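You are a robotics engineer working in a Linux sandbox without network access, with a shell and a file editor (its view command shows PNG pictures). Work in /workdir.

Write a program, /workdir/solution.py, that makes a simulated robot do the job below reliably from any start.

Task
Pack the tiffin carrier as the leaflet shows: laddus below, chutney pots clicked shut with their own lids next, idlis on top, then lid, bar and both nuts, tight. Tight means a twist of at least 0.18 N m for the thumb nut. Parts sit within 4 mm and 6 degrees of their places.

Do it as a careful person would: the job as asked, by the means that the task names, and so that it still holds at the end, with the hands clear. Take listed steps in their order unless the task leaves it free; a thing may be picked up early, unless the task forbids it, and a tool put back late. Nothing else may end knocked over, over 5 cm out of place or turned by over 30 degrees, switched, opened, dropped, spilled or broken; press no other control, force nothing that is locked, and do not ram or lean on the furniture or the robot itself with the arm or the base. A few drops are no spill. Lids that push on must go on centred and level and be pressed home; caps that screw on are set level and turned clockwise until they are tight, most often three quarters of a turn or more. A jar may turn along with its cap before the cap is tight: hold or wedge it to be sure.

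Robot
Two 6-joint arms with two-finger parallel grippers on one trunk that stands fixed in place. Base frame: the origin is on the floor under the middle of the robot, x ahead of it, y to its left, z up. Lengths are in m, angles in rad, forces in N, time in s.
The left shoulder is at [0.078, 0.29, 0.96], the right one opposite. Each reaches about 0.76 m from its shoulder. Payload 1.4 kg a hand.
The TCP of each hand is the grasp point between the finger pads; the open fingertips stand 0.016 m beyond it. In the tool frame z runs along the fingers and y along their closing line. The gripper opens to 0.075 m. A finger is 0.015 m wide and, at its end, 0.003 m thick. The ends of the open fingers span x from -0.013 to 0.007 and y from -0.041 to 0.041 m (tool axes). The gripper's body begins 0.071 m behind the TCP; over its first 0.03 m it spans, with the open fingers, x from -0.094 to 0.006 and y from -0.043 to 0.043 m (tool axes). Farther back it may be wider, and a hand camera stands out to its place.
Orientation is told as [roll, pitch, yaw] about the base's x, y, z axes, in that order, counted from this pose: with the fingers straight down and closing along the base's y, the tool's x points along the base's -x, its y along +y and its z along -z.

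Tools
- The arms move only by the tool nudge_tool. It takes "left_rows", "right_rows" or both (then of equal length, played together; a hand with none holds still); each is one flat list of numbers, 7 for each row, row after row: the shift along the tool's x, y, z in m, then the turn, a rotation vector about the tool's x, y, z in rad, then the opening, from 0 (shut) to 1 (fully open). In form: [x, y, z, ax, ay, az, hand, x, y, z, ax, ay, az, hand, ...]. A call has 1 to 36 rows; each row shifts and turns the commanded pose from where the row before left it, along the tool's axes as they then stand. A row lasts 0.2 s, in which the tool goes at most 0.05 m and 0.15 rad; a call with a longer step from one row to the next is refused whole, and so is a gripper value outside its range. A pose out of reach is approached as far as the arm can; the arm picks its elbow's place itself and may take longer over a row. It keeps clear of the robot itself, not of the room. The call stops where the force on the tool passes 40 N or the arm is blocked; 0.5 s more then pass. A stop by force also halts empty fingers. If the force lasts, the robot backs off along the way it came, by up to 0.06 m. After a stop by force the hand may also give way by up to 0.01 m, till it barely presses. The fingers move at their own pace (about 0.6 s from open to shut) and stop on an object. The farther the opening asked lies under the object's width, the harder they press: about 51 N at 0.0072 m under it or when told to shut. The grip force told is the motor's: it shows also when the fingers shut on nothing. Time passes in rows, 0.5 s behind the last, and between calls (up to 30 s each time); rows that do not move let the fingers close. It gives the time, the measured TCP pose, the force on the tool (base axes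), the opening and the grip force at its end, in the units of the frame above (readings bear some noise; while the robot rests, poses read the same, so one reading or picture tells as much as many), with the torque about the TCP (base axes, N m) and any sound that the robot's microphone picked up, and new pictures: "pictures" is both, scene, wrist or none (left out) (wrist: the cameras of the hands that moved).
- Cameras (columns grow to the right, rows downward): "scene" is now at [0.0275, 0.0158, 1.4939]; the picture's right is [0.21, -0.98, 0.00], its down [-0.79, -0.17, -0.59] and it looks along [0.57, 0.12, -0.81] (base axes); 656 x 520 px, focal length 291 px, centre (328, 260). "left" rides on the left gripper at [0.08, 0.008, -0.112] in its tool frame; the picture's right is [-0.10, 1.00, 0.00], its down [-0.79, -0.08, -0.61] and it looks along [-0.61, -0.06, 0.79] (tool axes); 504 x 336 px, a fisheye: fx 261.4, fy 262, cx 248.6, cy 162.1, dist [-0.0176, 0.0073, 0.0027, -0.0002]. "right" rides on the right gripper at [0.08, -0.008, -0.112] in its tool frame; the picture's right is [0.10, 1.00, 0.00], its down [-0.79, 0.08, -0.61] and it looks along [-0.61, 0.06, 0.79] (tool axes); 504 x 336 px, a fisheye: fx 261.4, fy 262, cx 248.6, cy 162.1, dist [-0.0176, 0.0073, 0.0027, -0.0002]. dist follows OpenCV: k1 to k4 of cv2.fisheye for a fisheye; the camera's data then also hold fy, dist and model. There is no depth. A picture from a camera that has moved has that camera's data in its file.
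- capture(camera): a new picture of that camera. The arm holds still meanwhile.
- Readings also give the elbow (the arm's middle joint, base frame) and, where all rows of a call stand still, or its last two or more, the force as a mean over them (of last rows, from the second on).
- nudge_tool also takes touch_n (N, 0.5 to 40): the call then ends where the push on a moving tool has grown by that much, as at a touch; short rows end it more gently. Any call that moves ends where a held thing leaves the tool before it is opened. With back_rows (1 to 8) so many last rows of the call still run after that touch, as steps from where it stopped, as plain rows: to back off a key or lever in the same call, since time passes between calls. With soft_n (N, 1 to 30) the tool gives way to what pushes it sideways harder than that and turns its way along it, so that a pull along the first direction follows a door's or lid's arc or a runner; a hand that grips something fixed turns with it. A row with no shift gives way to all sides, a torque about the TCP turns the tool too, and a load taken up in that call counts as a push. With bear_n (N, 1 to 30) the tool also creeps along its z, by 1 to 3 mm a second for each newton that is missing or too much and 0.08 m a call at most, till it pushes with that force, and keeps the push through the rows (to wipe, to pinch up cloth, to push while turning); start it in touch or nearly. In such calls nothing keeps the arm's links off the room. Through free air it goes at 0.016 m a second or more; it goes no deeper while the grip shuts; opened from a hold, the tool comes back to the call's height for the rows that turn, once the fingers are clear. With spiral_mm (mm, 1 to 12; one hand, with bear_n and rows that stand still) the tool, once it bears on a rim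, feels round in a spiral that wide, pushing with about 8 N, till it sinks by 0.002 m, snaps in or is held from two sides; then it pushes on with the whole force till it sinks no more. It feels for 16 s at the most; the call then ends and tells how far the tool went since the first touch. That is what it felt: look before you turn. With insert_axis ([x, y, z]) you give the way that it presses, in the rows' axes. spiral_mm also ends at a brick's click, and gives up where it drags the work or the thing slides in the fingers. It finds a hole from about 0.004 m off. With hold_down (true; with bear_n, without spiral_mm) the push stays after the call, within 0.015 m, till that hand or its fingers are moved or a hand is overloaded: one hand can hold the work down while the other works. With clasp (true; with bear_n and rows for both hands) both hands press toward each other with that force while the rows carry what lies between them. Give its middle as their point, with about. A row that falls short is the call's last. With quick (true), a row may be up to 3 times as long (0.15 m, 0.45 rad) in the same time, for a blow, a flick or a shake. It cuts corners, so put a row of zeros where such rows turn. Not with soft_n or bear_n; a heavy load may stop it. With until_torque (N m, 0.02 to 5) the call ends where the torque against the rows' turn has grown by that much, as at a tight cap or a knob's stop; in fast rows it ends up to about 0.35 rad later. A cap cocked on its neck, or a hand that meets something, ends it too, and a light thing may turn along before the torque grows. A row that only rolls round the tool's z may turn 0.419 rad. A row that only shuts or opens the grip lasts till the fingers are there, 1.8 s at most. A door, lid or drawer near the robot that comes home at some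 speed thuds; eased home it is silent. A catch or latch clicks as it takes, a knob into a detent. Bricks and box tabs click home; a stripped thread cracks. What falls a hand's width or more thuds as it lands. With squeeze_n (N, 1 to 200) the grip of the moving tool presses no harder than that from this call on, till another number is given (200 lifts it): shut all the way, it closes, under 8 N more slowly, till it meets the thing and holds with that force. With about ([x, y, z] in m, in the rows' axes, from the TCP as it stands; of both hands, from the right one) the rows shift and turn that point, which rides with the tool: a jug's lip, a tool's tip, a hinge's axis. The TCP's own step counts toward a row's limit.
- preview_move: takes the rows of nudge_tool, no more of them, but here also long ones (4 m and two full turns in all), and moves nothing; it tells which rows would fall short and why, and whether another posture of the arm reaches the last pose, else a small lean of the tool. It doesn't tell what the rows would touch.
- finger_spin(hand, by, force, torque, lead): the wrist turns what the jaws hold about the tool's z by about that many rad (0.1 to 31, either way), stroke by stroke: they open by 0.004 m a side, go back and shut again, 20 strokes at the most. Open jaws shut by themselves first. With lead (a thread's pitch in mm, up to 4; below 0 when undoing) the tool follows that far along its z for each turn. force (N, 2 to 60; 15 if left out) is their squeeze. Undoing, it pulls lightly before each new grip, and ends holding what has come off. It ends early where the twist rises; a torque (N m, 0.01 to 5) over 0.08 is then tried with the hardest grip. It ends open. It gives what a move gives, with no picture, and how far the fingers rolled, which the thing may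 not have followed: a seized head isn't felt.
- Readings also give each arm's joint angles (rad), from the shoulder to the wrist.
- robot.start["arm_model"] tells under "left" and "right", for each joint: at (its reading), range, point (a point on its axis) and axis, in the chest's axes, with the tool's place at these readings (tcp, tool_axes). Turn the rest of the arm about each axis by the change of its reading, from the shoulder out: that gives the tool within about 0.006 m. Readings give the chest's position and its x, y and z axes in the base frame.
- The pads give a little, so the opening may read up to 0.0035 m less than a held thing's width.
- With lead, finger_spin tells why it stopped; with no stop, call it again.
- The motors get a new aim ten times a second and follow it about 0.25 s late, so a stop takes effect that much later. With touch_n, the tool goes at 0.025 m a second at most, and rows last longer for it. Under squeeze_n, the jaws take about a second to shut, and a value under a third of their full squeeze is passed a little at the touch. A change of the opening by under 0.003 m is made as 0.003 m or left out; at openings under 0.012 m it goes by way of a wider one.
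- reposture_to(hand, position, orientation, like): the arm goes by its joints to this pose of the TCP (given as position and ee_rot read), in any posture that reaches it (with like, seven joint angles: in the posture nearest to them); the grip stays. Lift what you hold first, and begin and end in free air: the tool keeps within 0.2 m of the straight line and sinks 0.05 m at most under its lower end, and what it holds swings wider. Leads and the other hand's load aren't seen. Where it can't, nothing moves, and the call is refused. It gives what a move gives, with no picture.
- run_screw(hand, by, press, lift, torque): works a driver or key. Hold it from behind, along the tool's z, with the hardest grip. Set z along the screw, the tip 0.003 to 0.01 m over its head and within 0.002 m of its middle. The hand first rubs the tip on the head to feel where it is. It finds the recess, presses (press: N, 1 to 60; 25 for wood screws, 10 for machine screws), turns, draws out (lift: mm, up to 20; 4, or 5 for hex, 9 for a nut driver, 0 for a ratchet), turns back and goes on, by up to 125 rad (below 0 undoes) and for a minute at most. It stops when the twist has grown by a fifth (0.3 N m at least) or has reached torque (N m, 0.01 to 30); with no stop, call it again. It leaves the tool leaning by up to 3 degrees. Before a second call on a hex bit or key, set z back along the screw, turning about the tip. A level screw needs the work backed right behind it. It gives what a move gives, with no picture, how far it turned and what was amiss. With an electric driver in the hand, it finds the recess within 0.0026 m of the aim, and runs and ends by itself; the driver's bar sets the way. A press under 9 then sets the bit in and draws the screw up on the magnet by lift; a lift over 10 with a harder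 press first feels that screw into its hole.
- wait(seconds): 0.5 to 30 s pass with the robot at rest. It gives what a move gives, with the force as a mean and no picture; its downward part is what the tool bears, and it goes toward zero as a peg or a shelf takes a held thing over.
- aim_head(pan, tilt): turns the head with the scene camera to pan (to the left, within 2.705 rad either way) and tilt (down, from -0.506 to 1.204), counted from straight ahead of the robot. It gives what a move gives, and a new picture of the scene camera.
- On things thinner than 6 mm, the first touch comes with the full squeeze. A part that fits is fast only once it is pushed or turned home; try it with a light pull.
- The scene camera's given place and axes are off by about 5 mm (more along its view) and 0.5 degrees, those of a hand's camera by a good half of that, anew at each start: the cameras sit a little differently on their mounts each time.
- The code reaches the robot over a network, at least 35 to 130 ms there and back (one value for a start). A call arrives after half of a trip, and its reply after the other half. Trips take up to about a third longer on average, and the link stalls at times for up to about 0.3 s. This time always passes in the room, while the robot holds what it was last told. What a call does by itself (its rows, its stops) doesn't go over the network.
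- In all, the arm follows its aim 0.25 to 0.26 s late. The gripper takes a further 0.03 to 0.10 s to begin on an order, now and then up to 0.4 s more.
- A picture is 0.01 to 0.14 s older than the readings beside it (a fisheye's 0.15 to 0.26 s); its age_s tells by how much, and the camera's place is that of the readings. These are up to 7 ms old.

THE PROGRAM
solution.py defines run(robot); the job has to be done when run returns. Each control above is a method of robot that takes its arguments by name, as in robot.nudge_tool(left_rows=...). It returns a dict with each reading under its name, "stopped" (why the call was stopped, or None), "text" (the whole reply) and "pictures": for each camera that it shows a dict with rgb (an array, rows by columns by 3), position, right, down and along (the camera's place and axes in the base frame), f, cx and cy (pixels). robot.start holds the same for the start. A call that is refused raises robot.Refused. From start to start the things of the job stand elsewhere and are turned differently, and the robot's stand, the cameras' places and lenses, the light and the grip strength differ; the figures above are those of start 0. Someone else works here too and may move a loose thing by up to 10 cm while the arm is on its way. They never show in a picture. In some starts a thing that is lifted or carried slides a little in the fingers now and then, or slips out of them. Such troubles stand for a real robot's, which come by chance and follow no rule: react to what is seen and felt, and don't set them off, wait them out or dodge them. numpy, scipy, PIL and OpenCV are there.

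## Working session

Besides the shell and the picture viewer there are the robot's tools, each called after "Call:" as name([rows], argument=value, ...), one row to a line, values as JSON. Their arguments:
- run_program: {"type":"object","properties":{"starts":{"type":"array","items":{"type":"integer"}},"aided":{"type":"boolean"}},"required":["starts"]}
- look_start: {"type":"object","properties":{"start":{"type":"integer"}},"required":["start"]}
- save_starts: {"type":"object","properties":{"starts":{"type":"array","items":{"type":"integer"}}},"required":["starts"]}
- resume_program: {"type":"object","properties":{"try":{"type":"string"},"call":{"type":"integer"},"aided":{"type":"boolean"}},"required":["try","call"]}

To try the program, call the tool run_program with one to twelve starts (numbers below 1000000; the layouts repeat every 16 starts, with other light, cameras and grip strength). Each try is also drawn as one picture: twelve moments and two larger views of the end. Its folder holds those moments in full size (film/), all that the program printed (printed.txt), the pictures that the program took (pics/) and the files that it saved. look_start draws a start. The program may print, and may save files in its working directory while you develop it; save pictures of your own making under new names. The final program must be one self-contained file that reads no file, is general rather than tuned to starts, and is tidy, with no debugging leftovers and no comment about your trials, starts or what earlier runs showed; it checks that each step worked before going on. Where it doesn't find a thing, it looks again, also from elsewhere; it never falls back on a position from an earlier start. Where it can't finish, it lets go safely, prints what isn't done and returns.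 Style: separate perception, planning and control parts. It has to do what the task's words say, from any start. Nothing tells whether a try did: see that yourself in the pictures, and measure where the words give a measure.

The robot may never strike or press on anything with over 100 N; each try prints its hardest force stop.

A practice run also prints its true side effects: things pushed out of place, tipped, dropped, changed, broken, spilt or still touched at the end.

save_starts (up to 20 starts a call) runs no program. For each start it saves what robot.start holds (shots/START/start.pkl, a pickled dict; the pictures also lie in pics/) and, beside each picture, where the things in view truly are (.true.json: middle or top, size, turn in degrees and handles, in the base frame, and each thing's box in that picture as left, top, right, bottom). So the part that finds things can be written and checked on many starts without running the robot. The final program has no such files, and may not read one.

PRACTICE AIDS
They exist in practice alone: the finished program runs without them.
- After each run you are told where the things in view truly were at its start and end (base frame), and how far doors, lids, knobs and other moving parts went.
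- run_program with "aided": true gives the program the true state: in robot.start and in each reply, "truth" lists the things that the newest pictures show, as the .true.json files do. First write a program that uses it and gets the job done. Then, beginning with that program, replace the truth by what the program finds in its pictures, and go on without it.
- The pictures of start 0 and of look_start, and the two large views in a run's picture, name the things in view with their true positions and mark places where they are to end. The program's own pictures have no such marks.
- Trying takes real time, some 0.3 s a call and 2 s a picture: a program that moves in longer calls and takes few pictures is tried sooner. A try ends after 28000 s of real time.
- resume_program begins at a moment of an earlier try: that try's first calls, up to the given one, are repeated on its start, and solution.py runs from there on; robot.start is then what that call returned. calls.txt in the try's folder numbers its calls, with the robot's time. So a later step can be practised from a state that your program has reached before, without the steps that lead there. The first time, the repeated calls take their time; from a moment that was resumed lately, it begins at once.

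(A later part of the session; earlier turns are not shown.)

```bash
cd /workdir; cat src/d_picture.py
```

```text
# =====================================================================================
# Perception 1: single pictures. Finds the edges of a part and fits its pose to them.
# =====================================================================================

SHADES = {"orange": (0.7, 0.0, -0.7), "pale": (0.0, 0.7, -0.7), "green": (-0.5, 0.8, -0.3),
          "red": (0.8, -0.4, -0.4), "purple": (-0.5, -0.3, 0.8), "dark": (-0.4, -0.3, -0.7)}
SHADE_ROW = {name: i for i, name in enumerate([*SHADES, "steel", "shiny", "dazzling"])}
GLARE_ROW = len(SHADE_ROW)
TRAY_RGB = np.array([105.0, 92.0, 141.0])
HUES = {"purple": (0.13, 0.40), "wood": (0.33, -0.25), "orange": (0.56, -0.85), "red": (0.95, 0.0),
        "green": (-0.45, -0.5), "grey": (0.0, 0.0)}     # log of red and of blue over green
LEAST_CONTRAST = np.array([5.0, 2.5, 3.0, 4.0, 6.0, 7.0, 2.5, 2.5, 2.5])   # of an edge, for each shade
PIXEL_NOISE = 0.5
FEWEST_POINTS = 12      # of an outline, from which anything can be told


def joined(edges):
    points, along, out = (np.vstack([edge[i] for edge in edges]) for i in range(3))
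    return points, along, out, np.concatenate([np.full(len(edge[0]), SHADE_ROW[edge[3]]) for edge in edges])


def hidden(points, eye, cans, margin):
    """Which points cannot be seen from the eye because a can, grown by the margin, is in the way."""
    if len(cans) == 0:
        return np.zeros(len(points), bool)
    d = (eye - points)[:, None]
    o = points[:, None, :2] - cans[:, :2]
    a, b, c = (d[..., :2] ** 2).sum(-1) + 1e-12, (o * d[..., :2]).sum(-1), (o ** 2).sum(-1)

    def crossing(radius):
        root = np.sqrt(np.maximum(b * b - a * (c - np.maximum(radius, 0) ** 2), 0))
        return (-b - root) / a, (-b + root) / a

    rise = np.maximum(d[..., 2], 1e-6)
    first, last = crossing(cans[:, 3] + margin)
    first = np.maximum(np.maximum(first, (cans[:, 4] - margin - points[:, 2:]) / rise), 0)
    last = np.minimum(np.minimum(last, (cans[:, 5] + margin - points[:, 2:]) / rise), 1)
    bore_first, bore_last = crossing(np.where(cans[:, 2] > 0, cans[:, 2] - margin, 0))
    return ((first < last) & ~((first >= bore_first) & (last <= bore_last))).any(1)


def colour_gains(shot):
    """Gains that give the trays their usual colour, and the number of pixels they rest on."""
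    rgb = cv2.GaussianBlur(np.asarray(shot["rgb"], np.float32)[..., :3], (0, 0), 1.5)
    r, g, b = np.moveaxis(np.log(rgb + 6), 2, 0)
    purple = (r + b - 2 * g > 0.3) & (b > r) & (g > 3.5)
    if purple.sum() < 500:
        return np.ones(3), 0
    return TRAY_RGB / np.median(rgb[purple], 0), int(purple.sum())


class Picture:
    def __init__(self, camera, shot, gains):
        self.camera = camera
        self.stated = camera_pose(shot)
        self.focal = np.array([shot["f"], shot.get("fy", shot["f"])], float)
        self.centre = np.array([shot["cx"], shot["cy"]], float)
        self.fisheye = shot.get("dist")
        self.rgb = cv2.GaussianBlur(np.asarray(shot["rgb"], np.float32)[..., :3], (0, 0), 0.7) * np.float32(gains)
        chroma = np.linalg.norm(self.rgb - self.rgb.mean(2, keepdims=True), axis=2)
        level = (self.rgb / np.float32(gains)).mean(2)
        # by so many pixels bright things swell
        glare = 0.45 * np.log(level + 20) + 0.4 * np.clip((level - 230) / 20, 0, 1)
        self.shades = np.vstack([self.rgb @ np.float32(v) for v in SHADES.values()] + [-chroma] * 3 + [glare])
        self.free = np.zeros(self.rgb.shape[:2], np.uint8)
        self.free[3:-3, 3:-3] = 1
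        if self.fisheye is not None:
            v, u = np.indices(self.free.shape)
            self.free[np.hypot(u - self.centre[0], v - self.centre[1]) > self.focal[0]] = 0

    def lens(self, angle):
        square, k = np.minimum(angle ** 2, 2.5), self.fisheye
        return 1 + square * (k[0] + square * (k[1] + square * (k[2] + square * k[3])))

    def pixel(self, points):
        """Pixels of points that are given in the camera's frame."""
        if self.fisheye is None:
            return points[..., :2] / np.maximum(points[..., 2:], 1e-3) * self.focal + self.centre
        r = np.hypot(points[..., 0], points[..., 1]) + 1e-12
        angle = np.arctan2(r, points[..., 2])
        return points[..., :2] * (angle * self.lens(angle) / r)[..., None] * self.focal + self.centre

    def ray(self, pixels):
        m = (np.asarray(pixels, float) - self.centre) / self.focal
        if self.fisheye is None:
            return unit(np.concatenate([m, np.ones_like(m[..., :1])], -1))
        angle = r = np.linalg.norm(m, axis=-1) + 1e-12
        for _ in range(4):
            angle = r / self.lens(angle)
        return np.concatenate([m * (np.sin(angle) / r)[..., None], np.cos(angle)[..., None]], -1)

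    def cover(self, spheres, margin):
        """Marks what lies behind these spheres (camera's frame) as out of sight."""
        distance = np.linalg.norm(spheres[:, :3], axis=1)
        near = (spheres[:, 2] > 0.25 * distance) & (distance > 1.3 * spheres[:, 3])
        sizes = self.focal[0] * spheres[:, 3] / (distance if self.fisheye is not None else np.abs(spheres[:, 2]) + 1e-6)
        for at, size in zip(self.pixel(spheres[near, :3]), sizes[near]):
            cv2.circle(self.free, (int(round(at[0])), int(round(at[1]))), int(1.05 * size + margin), 0, -1)

    def index(self, pixels):
        return tuple(np.clip(np.round(pixels[..., i]), 0, self.free.shape[1 - i] - 1).astype(int) for i in (1, 0))

    def is_free(self, pixels):
        return self.free[self.index(pixels)] > 0

    def has_colour(self, pixels, colour):
        rgb = self.rgb[self.index(pixels)]
        level, logs = rgb.mean(-1), np.log(rgb + 6)
        hue = logs[..., [0, 2]] - logs[..., 1:2]
        nearest = np.array(list(HUES))[np.linalg.norm(hue[..., None, :] - list(HUES.values()), axis=-1).argmin(-1)]
        if colour == "white":
            return (nearest == "grey") & (level > 115)
        if colour == "black":
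            return ((nearest == "grey") | (nearest == "purple")) & (level < 60)
        return nearest == colour

    def line_strength(self, points, across):
        """How clearly a thin line runs through these points (camera's frame)."""
        at = [self.pixel(points + k * across) for k in (-0.003, -0.0007, 0.0007, 0.003)]
        levels = np.log(np.array([self.rgb[self.index(a)].mean(-1) + 10 for a in at]))
        return np.abs(np.diff(levels, axis=0)).sum(0) - np.abs(levels[0] - levels[3]), self.is_free(at[1])

    def shade_at(self, pixels, rows):
        rows_each = self.free.shape[0]
        v = np.clip(pixels[..., 1], 0, rows_each - 1) + rows * rows_each
        return cv2.remap(self.shades, np.float32(pixels[..., 0]), np.float32(v), cv2.INTER_LINEAR,
                         borderMode=cv2.BORDER_REPLICATE)

    def project_edges(self, points, along, out):
        """Pixels, tangents and outward normals of edge points given in the camera's frame."""
        at = self.pixel(points)
        tangent = unit(self.pixel(points + 1e-4 * along) - at)
        normal = tangent[..., ::-1] * [1, -1]
        normal *= np.sign((normal * (self.pixel(points + 1e-4 * out) - at)).sum(-1, keepdims=True) + 1e-15)
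        return at, tangent, normal

    def falls(self, scan, tangent, rows):
        """How fast a shade falls outward along each scan line."""
        profile = sum(self.shade_at(scan + k * tangent[:, None], rows) for k in (-1.2, 0.0, 1.2)) / 3
        return (profile[:, :-4] - profile[:, 4:]) / 2

    @staticmethod
    def best_peaks(fall, least, steps, weights):
        before, middle, after = fall[:, :-2], fall[:, 1:-1], fall[:, 2:]
        score = np.where((middle >= before) & (middle > after) & (middle > least), middle, 0) * weights
        best = np.arange(len(fall)), score.argmax(1)
        fine = 0.25 * (before - after)[best] / np.minimum((before - 2 * middle + after)[best], -1e-6)
        return steps[best[1]] + fine, score[best] > 0

    def seek_edges(self, at, tangent, normal, rows, reach, lenient=True):
        """How far outward the best edge lies from each pixel, within reach; NaN where there is none.
        If lenient, a step in brightness will do where a coloured part has its own colour behind it."""
        steps = np.arange(-reach - 1.5, reach + 1.6, 0.5)
        scan, steps = at[:, None] + steps[:, None] * normal[:, None], steps[3:-3]
        weights = self.is_free(scan[:, 3:-3]) * np.exp(-0.5 * (steps / reach) ** 2)
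        fall, bright = self.falls(scan, tangent, rows[:, None]), 110 * np.abs(self.falls(scan, tangent, GLARE_ROW))
        fall = np.where(rows[:, None] == SHADE_ROW["shiny"], np.hypot(np.maximum(fall, 0), bright), fall)
        offset, found = self.best_peaks(fall, LEAST_CONTRAST[rows, None], steps, weights)
        grey_offset, on_grey = self.best_peaks(bright, 2.5, steps, weights)
        on_grey &= ~found & ((rows == SHADE_ROW["steel"]) & (reach < 3.6) | (rows < SHADE_ROW["purple"]) & lenient)
        offset, found = np.where(on_grey, grey_offset, offset), found | on_grey
        flanks = at[:, None] + (offset[:, None] + [-2.5, 2.5])[..., None] * normal[:, None]
        inner, outer = self.shade_at(flanks, GLARE_ROW).T
        return np.where(found, offset - (inner - outer), np.nan)


def rough_tray_pose(picture, guess, doubt):
    """The pose near a poor guess that has purple inside the tray's rim and wood round it, and its doubt."""
    points, _, out, _ = joined(Tray().outline(None))
    pixels = np.moveaxis(np.indices(picture.free.shape)[::-1], 0, -1)
    signs = (np.float32(picture.has_colour(pixels, "purple")) - picture.has_colour(pixels, "wood")) * picture.free
    dice, best, spread = np.random.default_rng(0), np.zeros(6), 1.5 * doubt
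    for margin in (0.024, 0.016, 0.010, 0.007, 0.005, 0.004):
        offs = dice.multivariate_normal(best, spread, 700, check_valid="ignore")
        R = Rotation.from_rotvec(offs[:, 3:]).as_matrix().transpose(0, 2, 1)
        scores = -0.002 * (offs @ np.linalg.pinv(doubt) * offs).sum(1)
        for k in (-1.0, -0.4, 0.4, 1.0):
            seen = apply(guess, (points + k * margin * out) @ R + offs[:, None, :3])
            scores -= np.sign(k) * signs[picture.index(picture.pixel(seen))].mean(1) / 4
        elite = offs[np.argsort(-scores)[:35]]
        best, spread = elite.mean(0), 1.5 * np.cov(elite.T) + 0.002 * doubt
    return guess @ small_move(best), spread + 0.01 * doubt


class Sighting:
    """The pose of a part in the camera's frame, fitted to its edges in one picture."""

    def __init__(self, picture, part, guess, doubt, shown, lenient=True):
        self.pose, self.support, self.share = guess, 0, 0.0
        self.expected = self.marks = 0      # points in view, and those of them that tell how it is turned
        reach = None
        while reach != 2.0:
            R = self.pose[:3, :3]
            points, along, out, rows = (a[shown] for a in joined(part.outline(inverse(self.pose)[:3, 3])))
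            seen = apply(self.pose, points)
            at, tangent, normal = picture.project_edges(seen, along @ R.T, out @ R.T)
            scale = picture.focal[0] / np.linalg.norm(seen, axis=1)
            if reach is None:
                reach = self.first_reach(points, scale, doubt)
            else:
                reach = max(0.6 * reach, 2.0)
            free = picture.is_free(at)
            offset = picture.seek_edges(at, tangent, normal, rows, reach, lenient)
            found = free & ~np.isnan(offset)
            self.expected = int(free.sum())
            if found.sum() < 6:
                return
            edge = at[found] + offset[found, None] * normal[found]
            planes = unit(np.cross(picture.ray(edge), along[found] @ R.T))
            planes *= (np.sign((planes * (out[found] @ R.T)).sum(1)) * scale[found])[:, None]
            spacing = np.median(np.linalg.norm(np.diff(at, axis=0), axis=1))
            for width in (reach / 2, reach / 3, max(reach / 5, 0.6)):
                miss = (planes * apply(self.pose, points[found])).sum(1)
                local = planes @ self.pose[:3, :3]
                J = np.c_[local, np.cross(points[found], local)]
                noise = max(width * 0.8, PIXEL_NOISE)
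                weight = min(spacing / 3, 1.0) / (1 + (miss / (2 * width)) ** 2) ** 2 / noise ** 2
                H, slope = self.information(J, miss, weight, normal[found])
                moved = move_of(inverse(guess) @ self.pose)
                step = doubt @ np.linalg.solve(np.eye(6) + H @ doubt, H @ moved - slope) - moved
                self.pose = guess @ small_move(moved + step)
        values, axes = np.linalg.eigh(H)
        sure = values > 1e-9 * values[-1]
        self.rows = (axes[:, sure] * np.sqrt(values[sure])).T
        self.rest = -(axes[:, sure] / np.sqrt(values[sure])).T @ (slope + H @ step)
        miss = miss + J @ step
        agreeing = np.abs(miss - np.clip(np.median(miss), -0.6, 0.6)) < 0.8
        self.support = int(agreeing.sum())
        self.share = self.support / self.expected
        telling = np.flatnonzero(shown) >= part.plain
        self.marks, matched = int((telling & free).sum()), int(agreeing[telling[found]].sum())
        if self.marks >= FEWEST_POINTS and matched < 0.28 * self.marks:
            self.share = matched / self.marks

    @staticmethod
    def first_reach(points, scale, doubt):
        spread = [np.trace(G @ doubt @ G.T) for G in (np.c_[np.eye(3), -skew(p)] for p in points[::7])]
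        return float(np.clip(2.0 * np.sqrt(max(spread)) * np.median(scale), 3.5, 40.0))

    @staticmethod
    def information(J, miss, weight, normals):
        """Normal equations, less what a common bias of the edges or of the shape could explain."""
        bias = np.c_[0.25 * np.ones(len(J)), 0.12 * normals, J * np.r_[[0.00012] * 3, [0.002] * 3]]
        A = np.c_[J, miss]
        weighted = bias * weight[:, None]
        cross = A.T @ weighted
        M = A.T @ (A * weight[:, None]) - cross @ np.linalg.solve(np.eye(9) + bias.T @ weighted, cross.T)
        return M[:6, :6], M[:6, 6]
```

```bash
cd /workdir && sed -n 312,420p runs/032_start41/log.txt | cut -c1-220; ls runs/032_start41/pics | wc -l; cat dev/lib.py | head -60; cat dev/ov.py
```

```text
[270]   move r 10 [303.  84. 884.] err [1.1 1.7 2.1] 0.5deg dq [ 0. -1. -6. -2.  0. -2.] bend 0.87 F [-1.0, -0.9, 0.1] w 47.7
[271] look r cam 0.4mm 0.07deg tra:98 tra:100 fra:84 idl:97 gre:81(1.1,0.2) bar:92 div:85 pot:80
[271]   APPROVE green pot [-1.1 -0.2  0.6  2.2  0.3  0. ] 0.81
[271] CHECKPOINT 11
[271] TRUE frame [323.  69.] -36.0| tin(0,0,z9,y0) tin(0,0,z54,y0) laddu(-20,-23,z14,t2) laddu(22,22,z14,t3) laddu(-25,21,z13,t6) laddu(23,-23,z15) pot(-26,1,z60)
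[271] STEP 12 the red pot
[272]   move r 27 [ 475. -284.  810.] err [ 1.8 -0.2  2.2] 0.4deg dq [ 1. -2. -6.  3.  4.  0.] bend 1.30 F [4.5, 0.1, 1.0] w 47.7
[274] look r cam 0.5mm 0.06deg tra:86 idl:75 idl:97 idl:93 redC:100 greC:97 red:100 bar:82 nut:65 nut:96 pot:52
[274]   settle True 0 pulses [-1.2  0.7  0.   3.8  5.2  1.1] -> [-1.2  0.7  0.   3.8  5.2  1.1]
[275]   move r 7 [ 472. -284.  775.] err [-0.7  0.   1. ] 0.3deg dq [-2. -3.  1.  4. -4.  0.] bend 1.34 F [-1.3, 0.2, -0.5] w 54.8
[276]      pulse [ 0.   4.7  0.  -6.   0.  -2.3] got [ 1.3  0.4 -0.9 -6.7  0.6 -2.2]
[277]      pulse [0.  4.9 0.  1.4 1.9 1.8] got [ 0.3  7.8  0.3 -0.2  1.2  1.5]
[277]   settle True 2 pulses [ 0.7 -0.  -2.  -4.1 -1.9  1.4] -> [ 0.3 -0.2  1.2 -2.1 -2.4 -0.5]
[278] look r cam 0.2mm 0.05deg tra:82 idl:93 idl:83 redC:100 greC:100 red:89 bar:62 nut:70 pot:89
[280]   move r 7 [ 471. -283.  808.] err [-2.1  0.2 -2.3] 0.3deg dq [ 1.  2.  7. -3.  0. -0.] bend 1.30 F [0.6, -0.4, -0.6] w 41.5
[281] look r cam 0.5mm 0.06deg tra:90 idl:87 idl:93 idl:93 redC:97 red:100(0.1,0.2) bar:89 nut:87 nut:89 pot:62
[282]    >> nudge_tool stopped in row 10 (right hand): the held thing left the tool; the commanded pose is now the measured one ['stopped in row 10 (right hand): the held thing left the tool; the commanded pose is now th
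[282] the right hand was stopped: stopped in row 10 (right hand): the held thing left the tool; the commanded pose is now the measured one
[284] the red pot slipped out of the right hand
[284]   LOCATE red pot
[286]   move r 36 [319.  19. 921.] err [-0.2 -0.4 -0.2] 0.3deg dq [-0. -1.  2. -1. -1. -5.] bend 1.41 F [0.4, -0.5, 0.0] w 0.0
[287] look r cam 0.5mm 0.12deg tra:97 tra:100 fra:94 idl:93 idl:100 idl:88 idl:93 redC:93 greC:96 gre:93 bar:90 nut:72 nut:89 div:83 pot:93
[288]   move r 19 [298.   3. 960.] err [-0.2 -0.4  1.5] 0.1deg dq [-0. -4. -0.  2. -0.  1.] bend 1.32 F [0.0, 0.4, -0.2] w 0.0
[289] look r cam 0.6mm 0.11deg tra:100 fra:93 idl:100 redC:86 gre:95 bar:94 pot:86 div:81
[290]   move r 24 [ 257.  -29. 1000.] err [0.3 0.5 1. ] 0.3deg dq [ 1.  2. -5.  4.  0.  5.] bend 1.84 F [2.4, 1.9, 1.7] w 0.0
[291] look r cam 0.6mm 0.17deg tra:100 fra:86 idl:93 idl:97 idl:93 idl:90 redC:89 greC:89 gre:100 bar:83 pot:89
[293]   move r 39 [314. -88. 980.] err [0.5 0.1 1.1] 0.6deg dq [-5. -5.  4. -7. -8. -2.] bend 1.90 F [1.9, 0.4, 1.7] w 0.0
[294] look r cam 0.5mm 0.15deg tra:100 fra:97 gre:83(0.7,0.1) pot:68(0.9,0.3)
[295]   move r 19 [315.  49. 945.] err [ 0.5 -0.2 -0.3] 0.2deg dq [-0. -3.  6. -5.  1. -4.] bend 0.61 F [-1.9, -4.9, -3.4] w 0.0
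[296] look r cam 0.9mm 0.07deg tra:100 tra:90 fra:90 red:68(6.6,1.3) gre:70 bar:95 pot:94
[297]   move r 18 [345.  41. 882.] err [-0.1  0.7 -0.1] 0.1deg dq [ 1.  1. -1. -1.  0.  0.] bend 0.94 F [3.7, 4.8, 0.8] w 0.0
[299] look r cam 0.3mm 0.12deg tra:96 fra:89 red!33 gre:85 div:77 pot:85 lid:85
[299] the red pot is not to be seen
[299]   LOCATE red pot
[300]   move r 32 [289.  35. 907.] err [-1.2  0.3 -0.9] 0.2deg dq [ 2.  2.  1.  1. -1.  4.] bend 1.48 F [0.9, 0.8, -0.6] w 49.6
[301] look r cam 1.1mm 0.07deg tra:100 tra:100 fra:70(0.9,0.9) idl:93 idl:100 idl:97 idl:97 redC:96 greC:98 red!0(1.4,0.9) gre:97 bar:88 nut:59 nut:78 div:67 pot:87
[302]   move r 19 [304.  -9. 956.] err [-0.3 -0.   0.9] 0.2deg dq [ 2. -0. -3.  4.  3. -0.] bend 1.36 F [1.7, 1.6, 0.1] w 49.6
[303] look r cam 0.4mm 0.10deg tra:100 fra:86 gre:98 bar:98 pot:83 div:81
[304]   move r 20 [290.  -0. 903.] err [ 0.3  0.1 -0.5] 0.1deg dq [-1.  1.  2. -4. -1.  1.] bend 1.97 F [0.1, 1.5, -0.7] w 49.6
[305] look r cam 1.0mm 0.06deg fra:94 red!33 gre:91 div:77 pot:77
[307]   move r 38 [283. -12. 936.] err [-0.   0.3  0.7] 0.3deg dq [-1.  0. -2.  1. -4. -5.] bend 1.98 F [0.2, 0.8, -0.5] w 49.6
[308] look r cam 0.4mm 0.09deg tra:94 fra:78 idl:93 idl:97 idl:90 idl:93 redC:76 greC:82 red!22 gre:100 bar:89 nut!0 div:93 pot:94
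[309]   move r 24 [300.  48. 951.] err [ 1.   1.9 -0.2] 0.4deg dq [  0.   7. -11.   0.   1.   4.] bend 0.67 F [1.4, 2.4, 0.0] w 49.6
[310] look r cam 0.4mm 0.16deg tra:100 tra:100 fra:97(1.0,1.1) idl:100 redC:85 red:53(3.0,1.2) gre:64(0.9,1.2) bar:91 div:71 pot:91(0.9,1.2)
[311]   move r 23 [342.  40. 881.] err [-0.8 -1.   0.9] 0.1deg dq [-0. -6.  7. -1. -1. -2.] bend 0.96 F [-3.3, -3.8, -1.1] w 49.6
[313] look r cam 0.7mm 0.07deg tra:100 fra:86(0.7,1.7) gre:85 div:81 pot:83
[313]   settle True 0 pulses [ 2.4  1.1  0.   0.9 -1.1 26.2] -> [ 2.4  1.1  0.   0.9 -1.1 26.2]
[314]   move r 10 [344.  42. 826.] err [0.3 0.6 1.8] 0.3deg dq [ 0. -5.  1. -1.  0.  0.] bend 1.09 F [-0.6, -0.8, -0.3] w 49.6
[315]      pulse [ 0.   6.3  0.   0.   0.  -3.6] got [ 0.4 11.8 -0.5  0.4  0.2 -4. ]
[316]      pulse [ 0.  -4.9  0.  -1.2  1.2  4.4] got [ 0.2 -0.9  0.1 -0.3  0.1  7.2]
[317]      pulse [ 0.  -4.1  0.  -1.1  1.6 -3. ] got [ 0.8 -0.3  0.1 -0.5  1.1 -5. ]
[318]      pulse [ 0.  -3.9  0.   0.   2.   0. ] got [-0.1 -1.6  0.2  0.1  3.7  0.1]
[318]   settle True 4 pulses [-0.2 -0.5 -2.8 -3.7  3.   0.1] -> [ 0.1  0.5  0.9  6.1  1.9 -2.4]
[319] look r cam 0.1mm 0.05deg fra:85(2.4,0.0) red!30(2.5,0.0) gre:78(2.6,0.2) div:75 pot:67(2.5,0.1) lid:70
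[319] the red pot is not to be seen
[320]   move r 11 [344.  40. 881.] err [-0.5 -0.7 -0.4] 0.4deg dq [ 0.  3. -3.  7.  0. -4.] bend 0.94 F [4.5, 4.0, 0.8] w 49.6
[320]   LOCATE red pot
[321]   move r 12 [293.  13. 914.] err [0.2 0.6 1.3] 0.1deg dq [ 1.  2. -8.  7.  2.  2.] bend 1.58 F [1.6, 4.6, 0.6] w 49.6
[322] look r cam 0.6mm 0.14deg tra:100 fra:87(1.8,2.0) red:94(3.5,2.2) gre:98(1.0,2.0) div:82 pot:82(1.8,2.0)
[323]   move r 13 [345.  36. 876.] err [ 0.2 -1.2 -0.5] 0.1deg dq [-2. -4.  9. -6. -0. -1.] bend 0.96 F [-3.0, -3.4, -2.7] w 49.6
[325] look r cam 0.6mm 0.06deg tra:95 fra:92(4.7,2.0) red:50(5.3,2.0) div:81 pot:91(4.6,2.0)
[326]      pulse [ -3.5  10.9 -15.1  -1.    4.7 -15. ] got [ -3.2  21.6 -11.9  -2.    2.2 -14.2]
[327]      pulse [  0.   -9.9  -3.7   0.    2.6 -15. ] got [  0.9  -8.5  -1.5  -0.1   0.5 -15.8]
[327]   settle True 2 pulses [ 5.6  2.7  0.  -5.8  0.  37.5] -> [ 1.5  0.5  2.3 -7.5  5.8 10.2]
[328]   move r 10 [347.  38. 822.] err [-2.9 -0.8  0.7] 0.6deg dq [ 1. -3.  2.  9. -7.  1.] bend 1.04 F [1.8, 3.2, 1.7] w 49.5
[329]      pulse [ -1.9   3.6   0.  -11.2   5.7  -2.8] got [ 0.4  0.9 -1.2  0.3  0.3  0.3]
[330]      pulse [ -2.1   3.4   0.  -10.5   5.7  -2.9] got [-1.8  0.5 -0.  -0.1 -0.  -1.8]
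[330]   settle False 2 pulses [  2.8   0.8  -1.6   2.1 -10.6  -0.1] -> [  2.3   1.1  -1.3   2.5 -10.5  -0.3]
[331] look r cam 0.6mm 0.11deg fra:85(2.9,0.2) red!32(2.2,0.3) gre:75(2.6,0.2) div:69 pot:63(2.8,0.2) lid!29
[331] the red pot is not to be seen
[332]   move r 10 [347.  39. 875.] err [-0.   0.6 -1.4] 0.3deg dq [ 0.  0.  5. -7. -2. -3.] bend 0.92 F [1.1, 2.2, -0.3] w 49.6
[332]   LOCATE red pot
[334]   move r 34 [315.  38. 921.] err [ 0.6  1.7 -1.3] 0.1deg dq [ 2.  8. -6. -1.  0.  3.] bend 1.17 F [3.8, 3.3, 1.2] w 49.6
[335] look r cam 0.2mm 0.11deg tra:91 tra:100 fra:94(1.8,1.1) idl:93 idl:97 idl:93 idl:93 redC:96 greC:98 red:50(3.4,1.1) gre:81(1.3,1.1) bar:59 nut:70 nut:83 div:81 pot:92(1.7,1.1) lid:56
[337]   move r 39 [348.  43. 872.] err [-0.5 -0.2 -2. ] 0.3deg dq [ 0.  1.  6. -4. -2. -4.] bend 0.90 F [-1.0, -1.5, -1.1] w 49.6
[339] look r cam 1.0mm 0.09deg tra:95 fra:89(2.4,0.5) red:64(3.2,0.7) gre:59(2.2,0.5) div:84 pot:82(2.5,0.5) lid:60
[340]      pulse [-5.4  1.7 -4.3 -8.1  0.  -6.8] got [-5.6  2.8 -0.6 -9.5  0.5 -1.6]
[340]   settle True 1 pulses [ 3.9  1.   0.  11.  -5.8  0.8] -> [ 0.5  0.9  1.1  5.5 -1.2  4.7]
[341]   move r 10 [348.  44. 822.] err [-3.2 -0.2  3.1] 0.7deg dq [  1.  -7.  -1.  13. -10.   4.] bend 1.02 F [-2.3, -1.9, 0.8] w 49.6
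[342]      pulse [ -2.5   9.2   0.  -12.6   7.8  -6.4] got [-0.7  0.6  0.5 -0.5  0.1 -4.6]
[343]      pulse [ -1.9   8.4   0.  -12.5   7.3  -2. ] got [-0.   1.  -0.5 -0.1 -0.  -0. ]
[343]   settle False 2 pulses [  3.1   0.2  -4.1  -1.8 -11.6   2.4] -> [  2.8   0.4  -3.4  -1.2 -11.9  -0.9]
[344] look r cam 0.7mm 0.13deg fra:82(1.8,2.2) red:58(2.7,2.4) gre:59(1.7,2.2) div:73 pot:66(1.8,2.2) lid!32
[345] the right hand did not get hold of the red pot
[346]   move r 11 [349.  45. 880.] err [0.5 1.1 2.5] 0.4deg dq [ 0. -4. -3.  0. -1. -0.] bend 0.88 F [1.5, 2.4, 0.1] w 0.0
[347]   move r 9 [352.  43. 872.] err [ 0.2  1.2 -1.7] 0.2deg dq [ 0.  3.  2. -7. -2.  2.] bend 0.96 F [0.9, -0.1, -1.5] w 0.0
[349] look r cam 0.6mm 0.10deg tra:100 tra:100 fra:91(0.9,1.9) red:60(1.6,1.9) gre:72(1.2,1.9) pot:92(1.0,1.9)
[349]   settle True 0 pulses [ 0.3  0.6  0.  -6.5  0.2 35.2] -> [ 0.3  0.6  0.  -6.5  0.2 35.2]
[350]   move r 10 [354.  46. 822.] err [1.1 2.1 3.3] 0.5deg dq [ 0. -3. -9.  3. -1.  5.] bend 1.06 F [0.8, 2.4, 2.1] w 49.6
[351]      pulse [ 0.   7.5  4.4  0.   2.3 -4.2] got [ 1.7 -0.   0.9 -0.4  1.5  0.6]
[352]      pulse [ 0.   7.6  3.8  0.   5.1 -3.3] got [ 0.   0.1 -0.1 -0.   0.3  0. ]
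[352]   settle False 2 pulses [-1.1 -2.  -4.4 -7.2  3.9  4.1] -> [-0.6 -2.3 -4.2 -5.8  5.1  2.8]
[353] look r cam 0.4mm 0.03deg tra:100 tra:100 fra:78(1.0,0.5) red:75(2.1,0.6) gre:63(1.2,0.6) pot:70(1.1,0.6) lid:53
[354] the right hand did not get hold of the red pot
Traceback (most recent call last):
  File "/workdir/dev/harness.py", line 89, in main
    getattr(trial, name)(job, tag)
    ~~~~~~~~~~~~~~~~~~~~^^^^^^^^^^
  File "/workdir/dev/trial.py", line 99, in probe
    helper = job.hands[other_hand(name)]; job.busy = helper; job.steady(helper, nuts[helper.name], nuts[name]); job.busy = job.hands[name]; job.busy.come_out()
                                                                                ~~~~^^^^^^^^^^^^^
KeyError: 'right'
218
import glob, pickle, sys, time
sys.path.insert(0,'/workdir/dev')
from allcode import *
import allcode
def stream(f):
    with open(f,'rb') as h:
        while True:
            try: yield pickle.load(h)
            except EOFError: return
def rundir(run): return sorted(glob.glob('/workdir/runs/%s*'%run))[0]
def snaps(run,want=None):
    C={n:r for n,_,_,r in stream(rundir(run)+'/calls.pkl') if r.get('pictures') and (want is None or n in want)}
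    return {n:(cam,C[n]['pictures'][cam],w) for n,cam,_,w in stream(rundir(run)+'/snaps.pkl') if n in C}
def ck(run,n=''): return pickle.load(open(sorted(glob.glob(rundir(run)+'/ck_%s*.pkl'%n))[-1],'rb'))[3]
np.set_printoptions(precision=2,suppress=True,linewidth=220)
def overlay(w,pic,sc=2,things=None,rot=True):
    im=cv2.resize((255*(np.clip(pic.rgb[...,::-1],0,255)/255.)**.75).astype(np.uint8),None,fx=sc,fy=sc,interpolation=cv2.INTER_CUBIC)
    e=cv2.resize(pic.free,None,fx=sc,fy=sc,interpolation=cv2.INTER_NEAREST); im[cv2.morphologyEx(e,cv2.MORPH_GRADIENT,np.ones((2,2),np.uint8))>0]=(255,200,0)
    for t in things or w.things:
        if t.lost or t.covered: continue
        T=w.where(t); sh=w.shown(pic,t.part,T,[t])
        if not sh.any(): continue
        T=inverse(w.camera(pic))@T; X,D,O,rows=(a[sh] for a in joined(t.part.outline(inverse(T)[:3,3])))
        at,ta,n=pic.project_edges(apply(T,X),D@T[:3,:3].T,O@T[:3,:3].T); off=pic.seek_edges(at,ta,n,rows,2.0)
        for a,o,f in zip(at,off,pic.is_free(at)):
            if f: cv2.circle(im,tuple(np.round(((a+.5)*sc-.5)*16).astype(int)),int(8+2*sc),(0,255,0) if abs(o)<.8 else (0,0,255),-1,cv2.LINE_AA,shift=4)
    return cv2.rotate(im,cv2.ROTATE_180) if rot and pic.camera!='scene' else im
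def tile(a,cols,out='/workdir/dev/v.png'):
    h=max(i.shape[0] for i in a); w=max(i.shape[1] for i in a); a=[np.pad(i,((0,h-i.shape[0]),(0,w-i.shape[1]),(0,0))) for i in a]
    while len(a)%cols: a.append(a[0]*0)
    cv2.imwrite(out,np.vstack([np.hstack(a[i:i+cols]) for i in range(0,len(a),cols)]))
# usage: ov.py scale cols run:call ...   overlay of the belief after the look
exec(open('/workdir/dev/lib.py').read())
ims=[]
for spec in sys.argv[3:]:
    run,*ns=spec.split(':'); ns=list(map(int,ns)); S=snaps(run,ns)
    for n in ns:
        cam,shot,w=S[n]; p=w.develop(cam,shot); w.observe(p,2); im=overlay(w,p,2)
        im=cv2.resize(im,(int(504*float(sys.argv[1])),int(336*float(sys.argv[1]))),interpolation=cv2.INTER_AREA); cv2.putText(im,'%s %d'%(run,n),(5,18),0,.55,(0,255,255),2); ims.append(im)
tile(ims,int(sys.argv[2]))
```

```bash
cd /workdir && grep -h "left the tool\|slipped out" runs/0[12]*/log.txt runs/03*/log.txt | grep -v ">>" | grep -v forced | sed 's/^\[[0-9]*\] //' | sed 's/row [0-9]*/row N/' | sort | uniq -c | sort -rn | head -30; for f in runs/0[23]*/log.txt; do if grep -q "left the tool" $f; then echo $f $(grep -c ">>.*left the tool" $f); fi; done | wc -l; ls -d runs/0[23]* | wc -l
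```

```text
      8 the right hand was stopped: stopped in row N (right hand): the held thing left the tool; the commanded pose is now the measured one
      5 the left hand was stopped: stopped in row N (left hand): the held thing left the tool; the commanded pose is now the measured one
      3 the red pot slipped out of the right hand
      2 allcode.Stopped: the left hand was stopped: stopped in row N (left hand): the held thing left the tool; the commanded pose is now the measured one
      1 the idli slipped out of the right hand
      1 the green pot slipped out of the right hand
      1 allcode.Stopped: the right hand was stopped: stopped in row N (right hand): the held thing left the tool; the commanded pose is now the measured one
      1 allcode.Stopped: the left hand was stopped: stopped in row N (right hand): the held thing left the tool; the commanded pose is now the measured one
17
86
```

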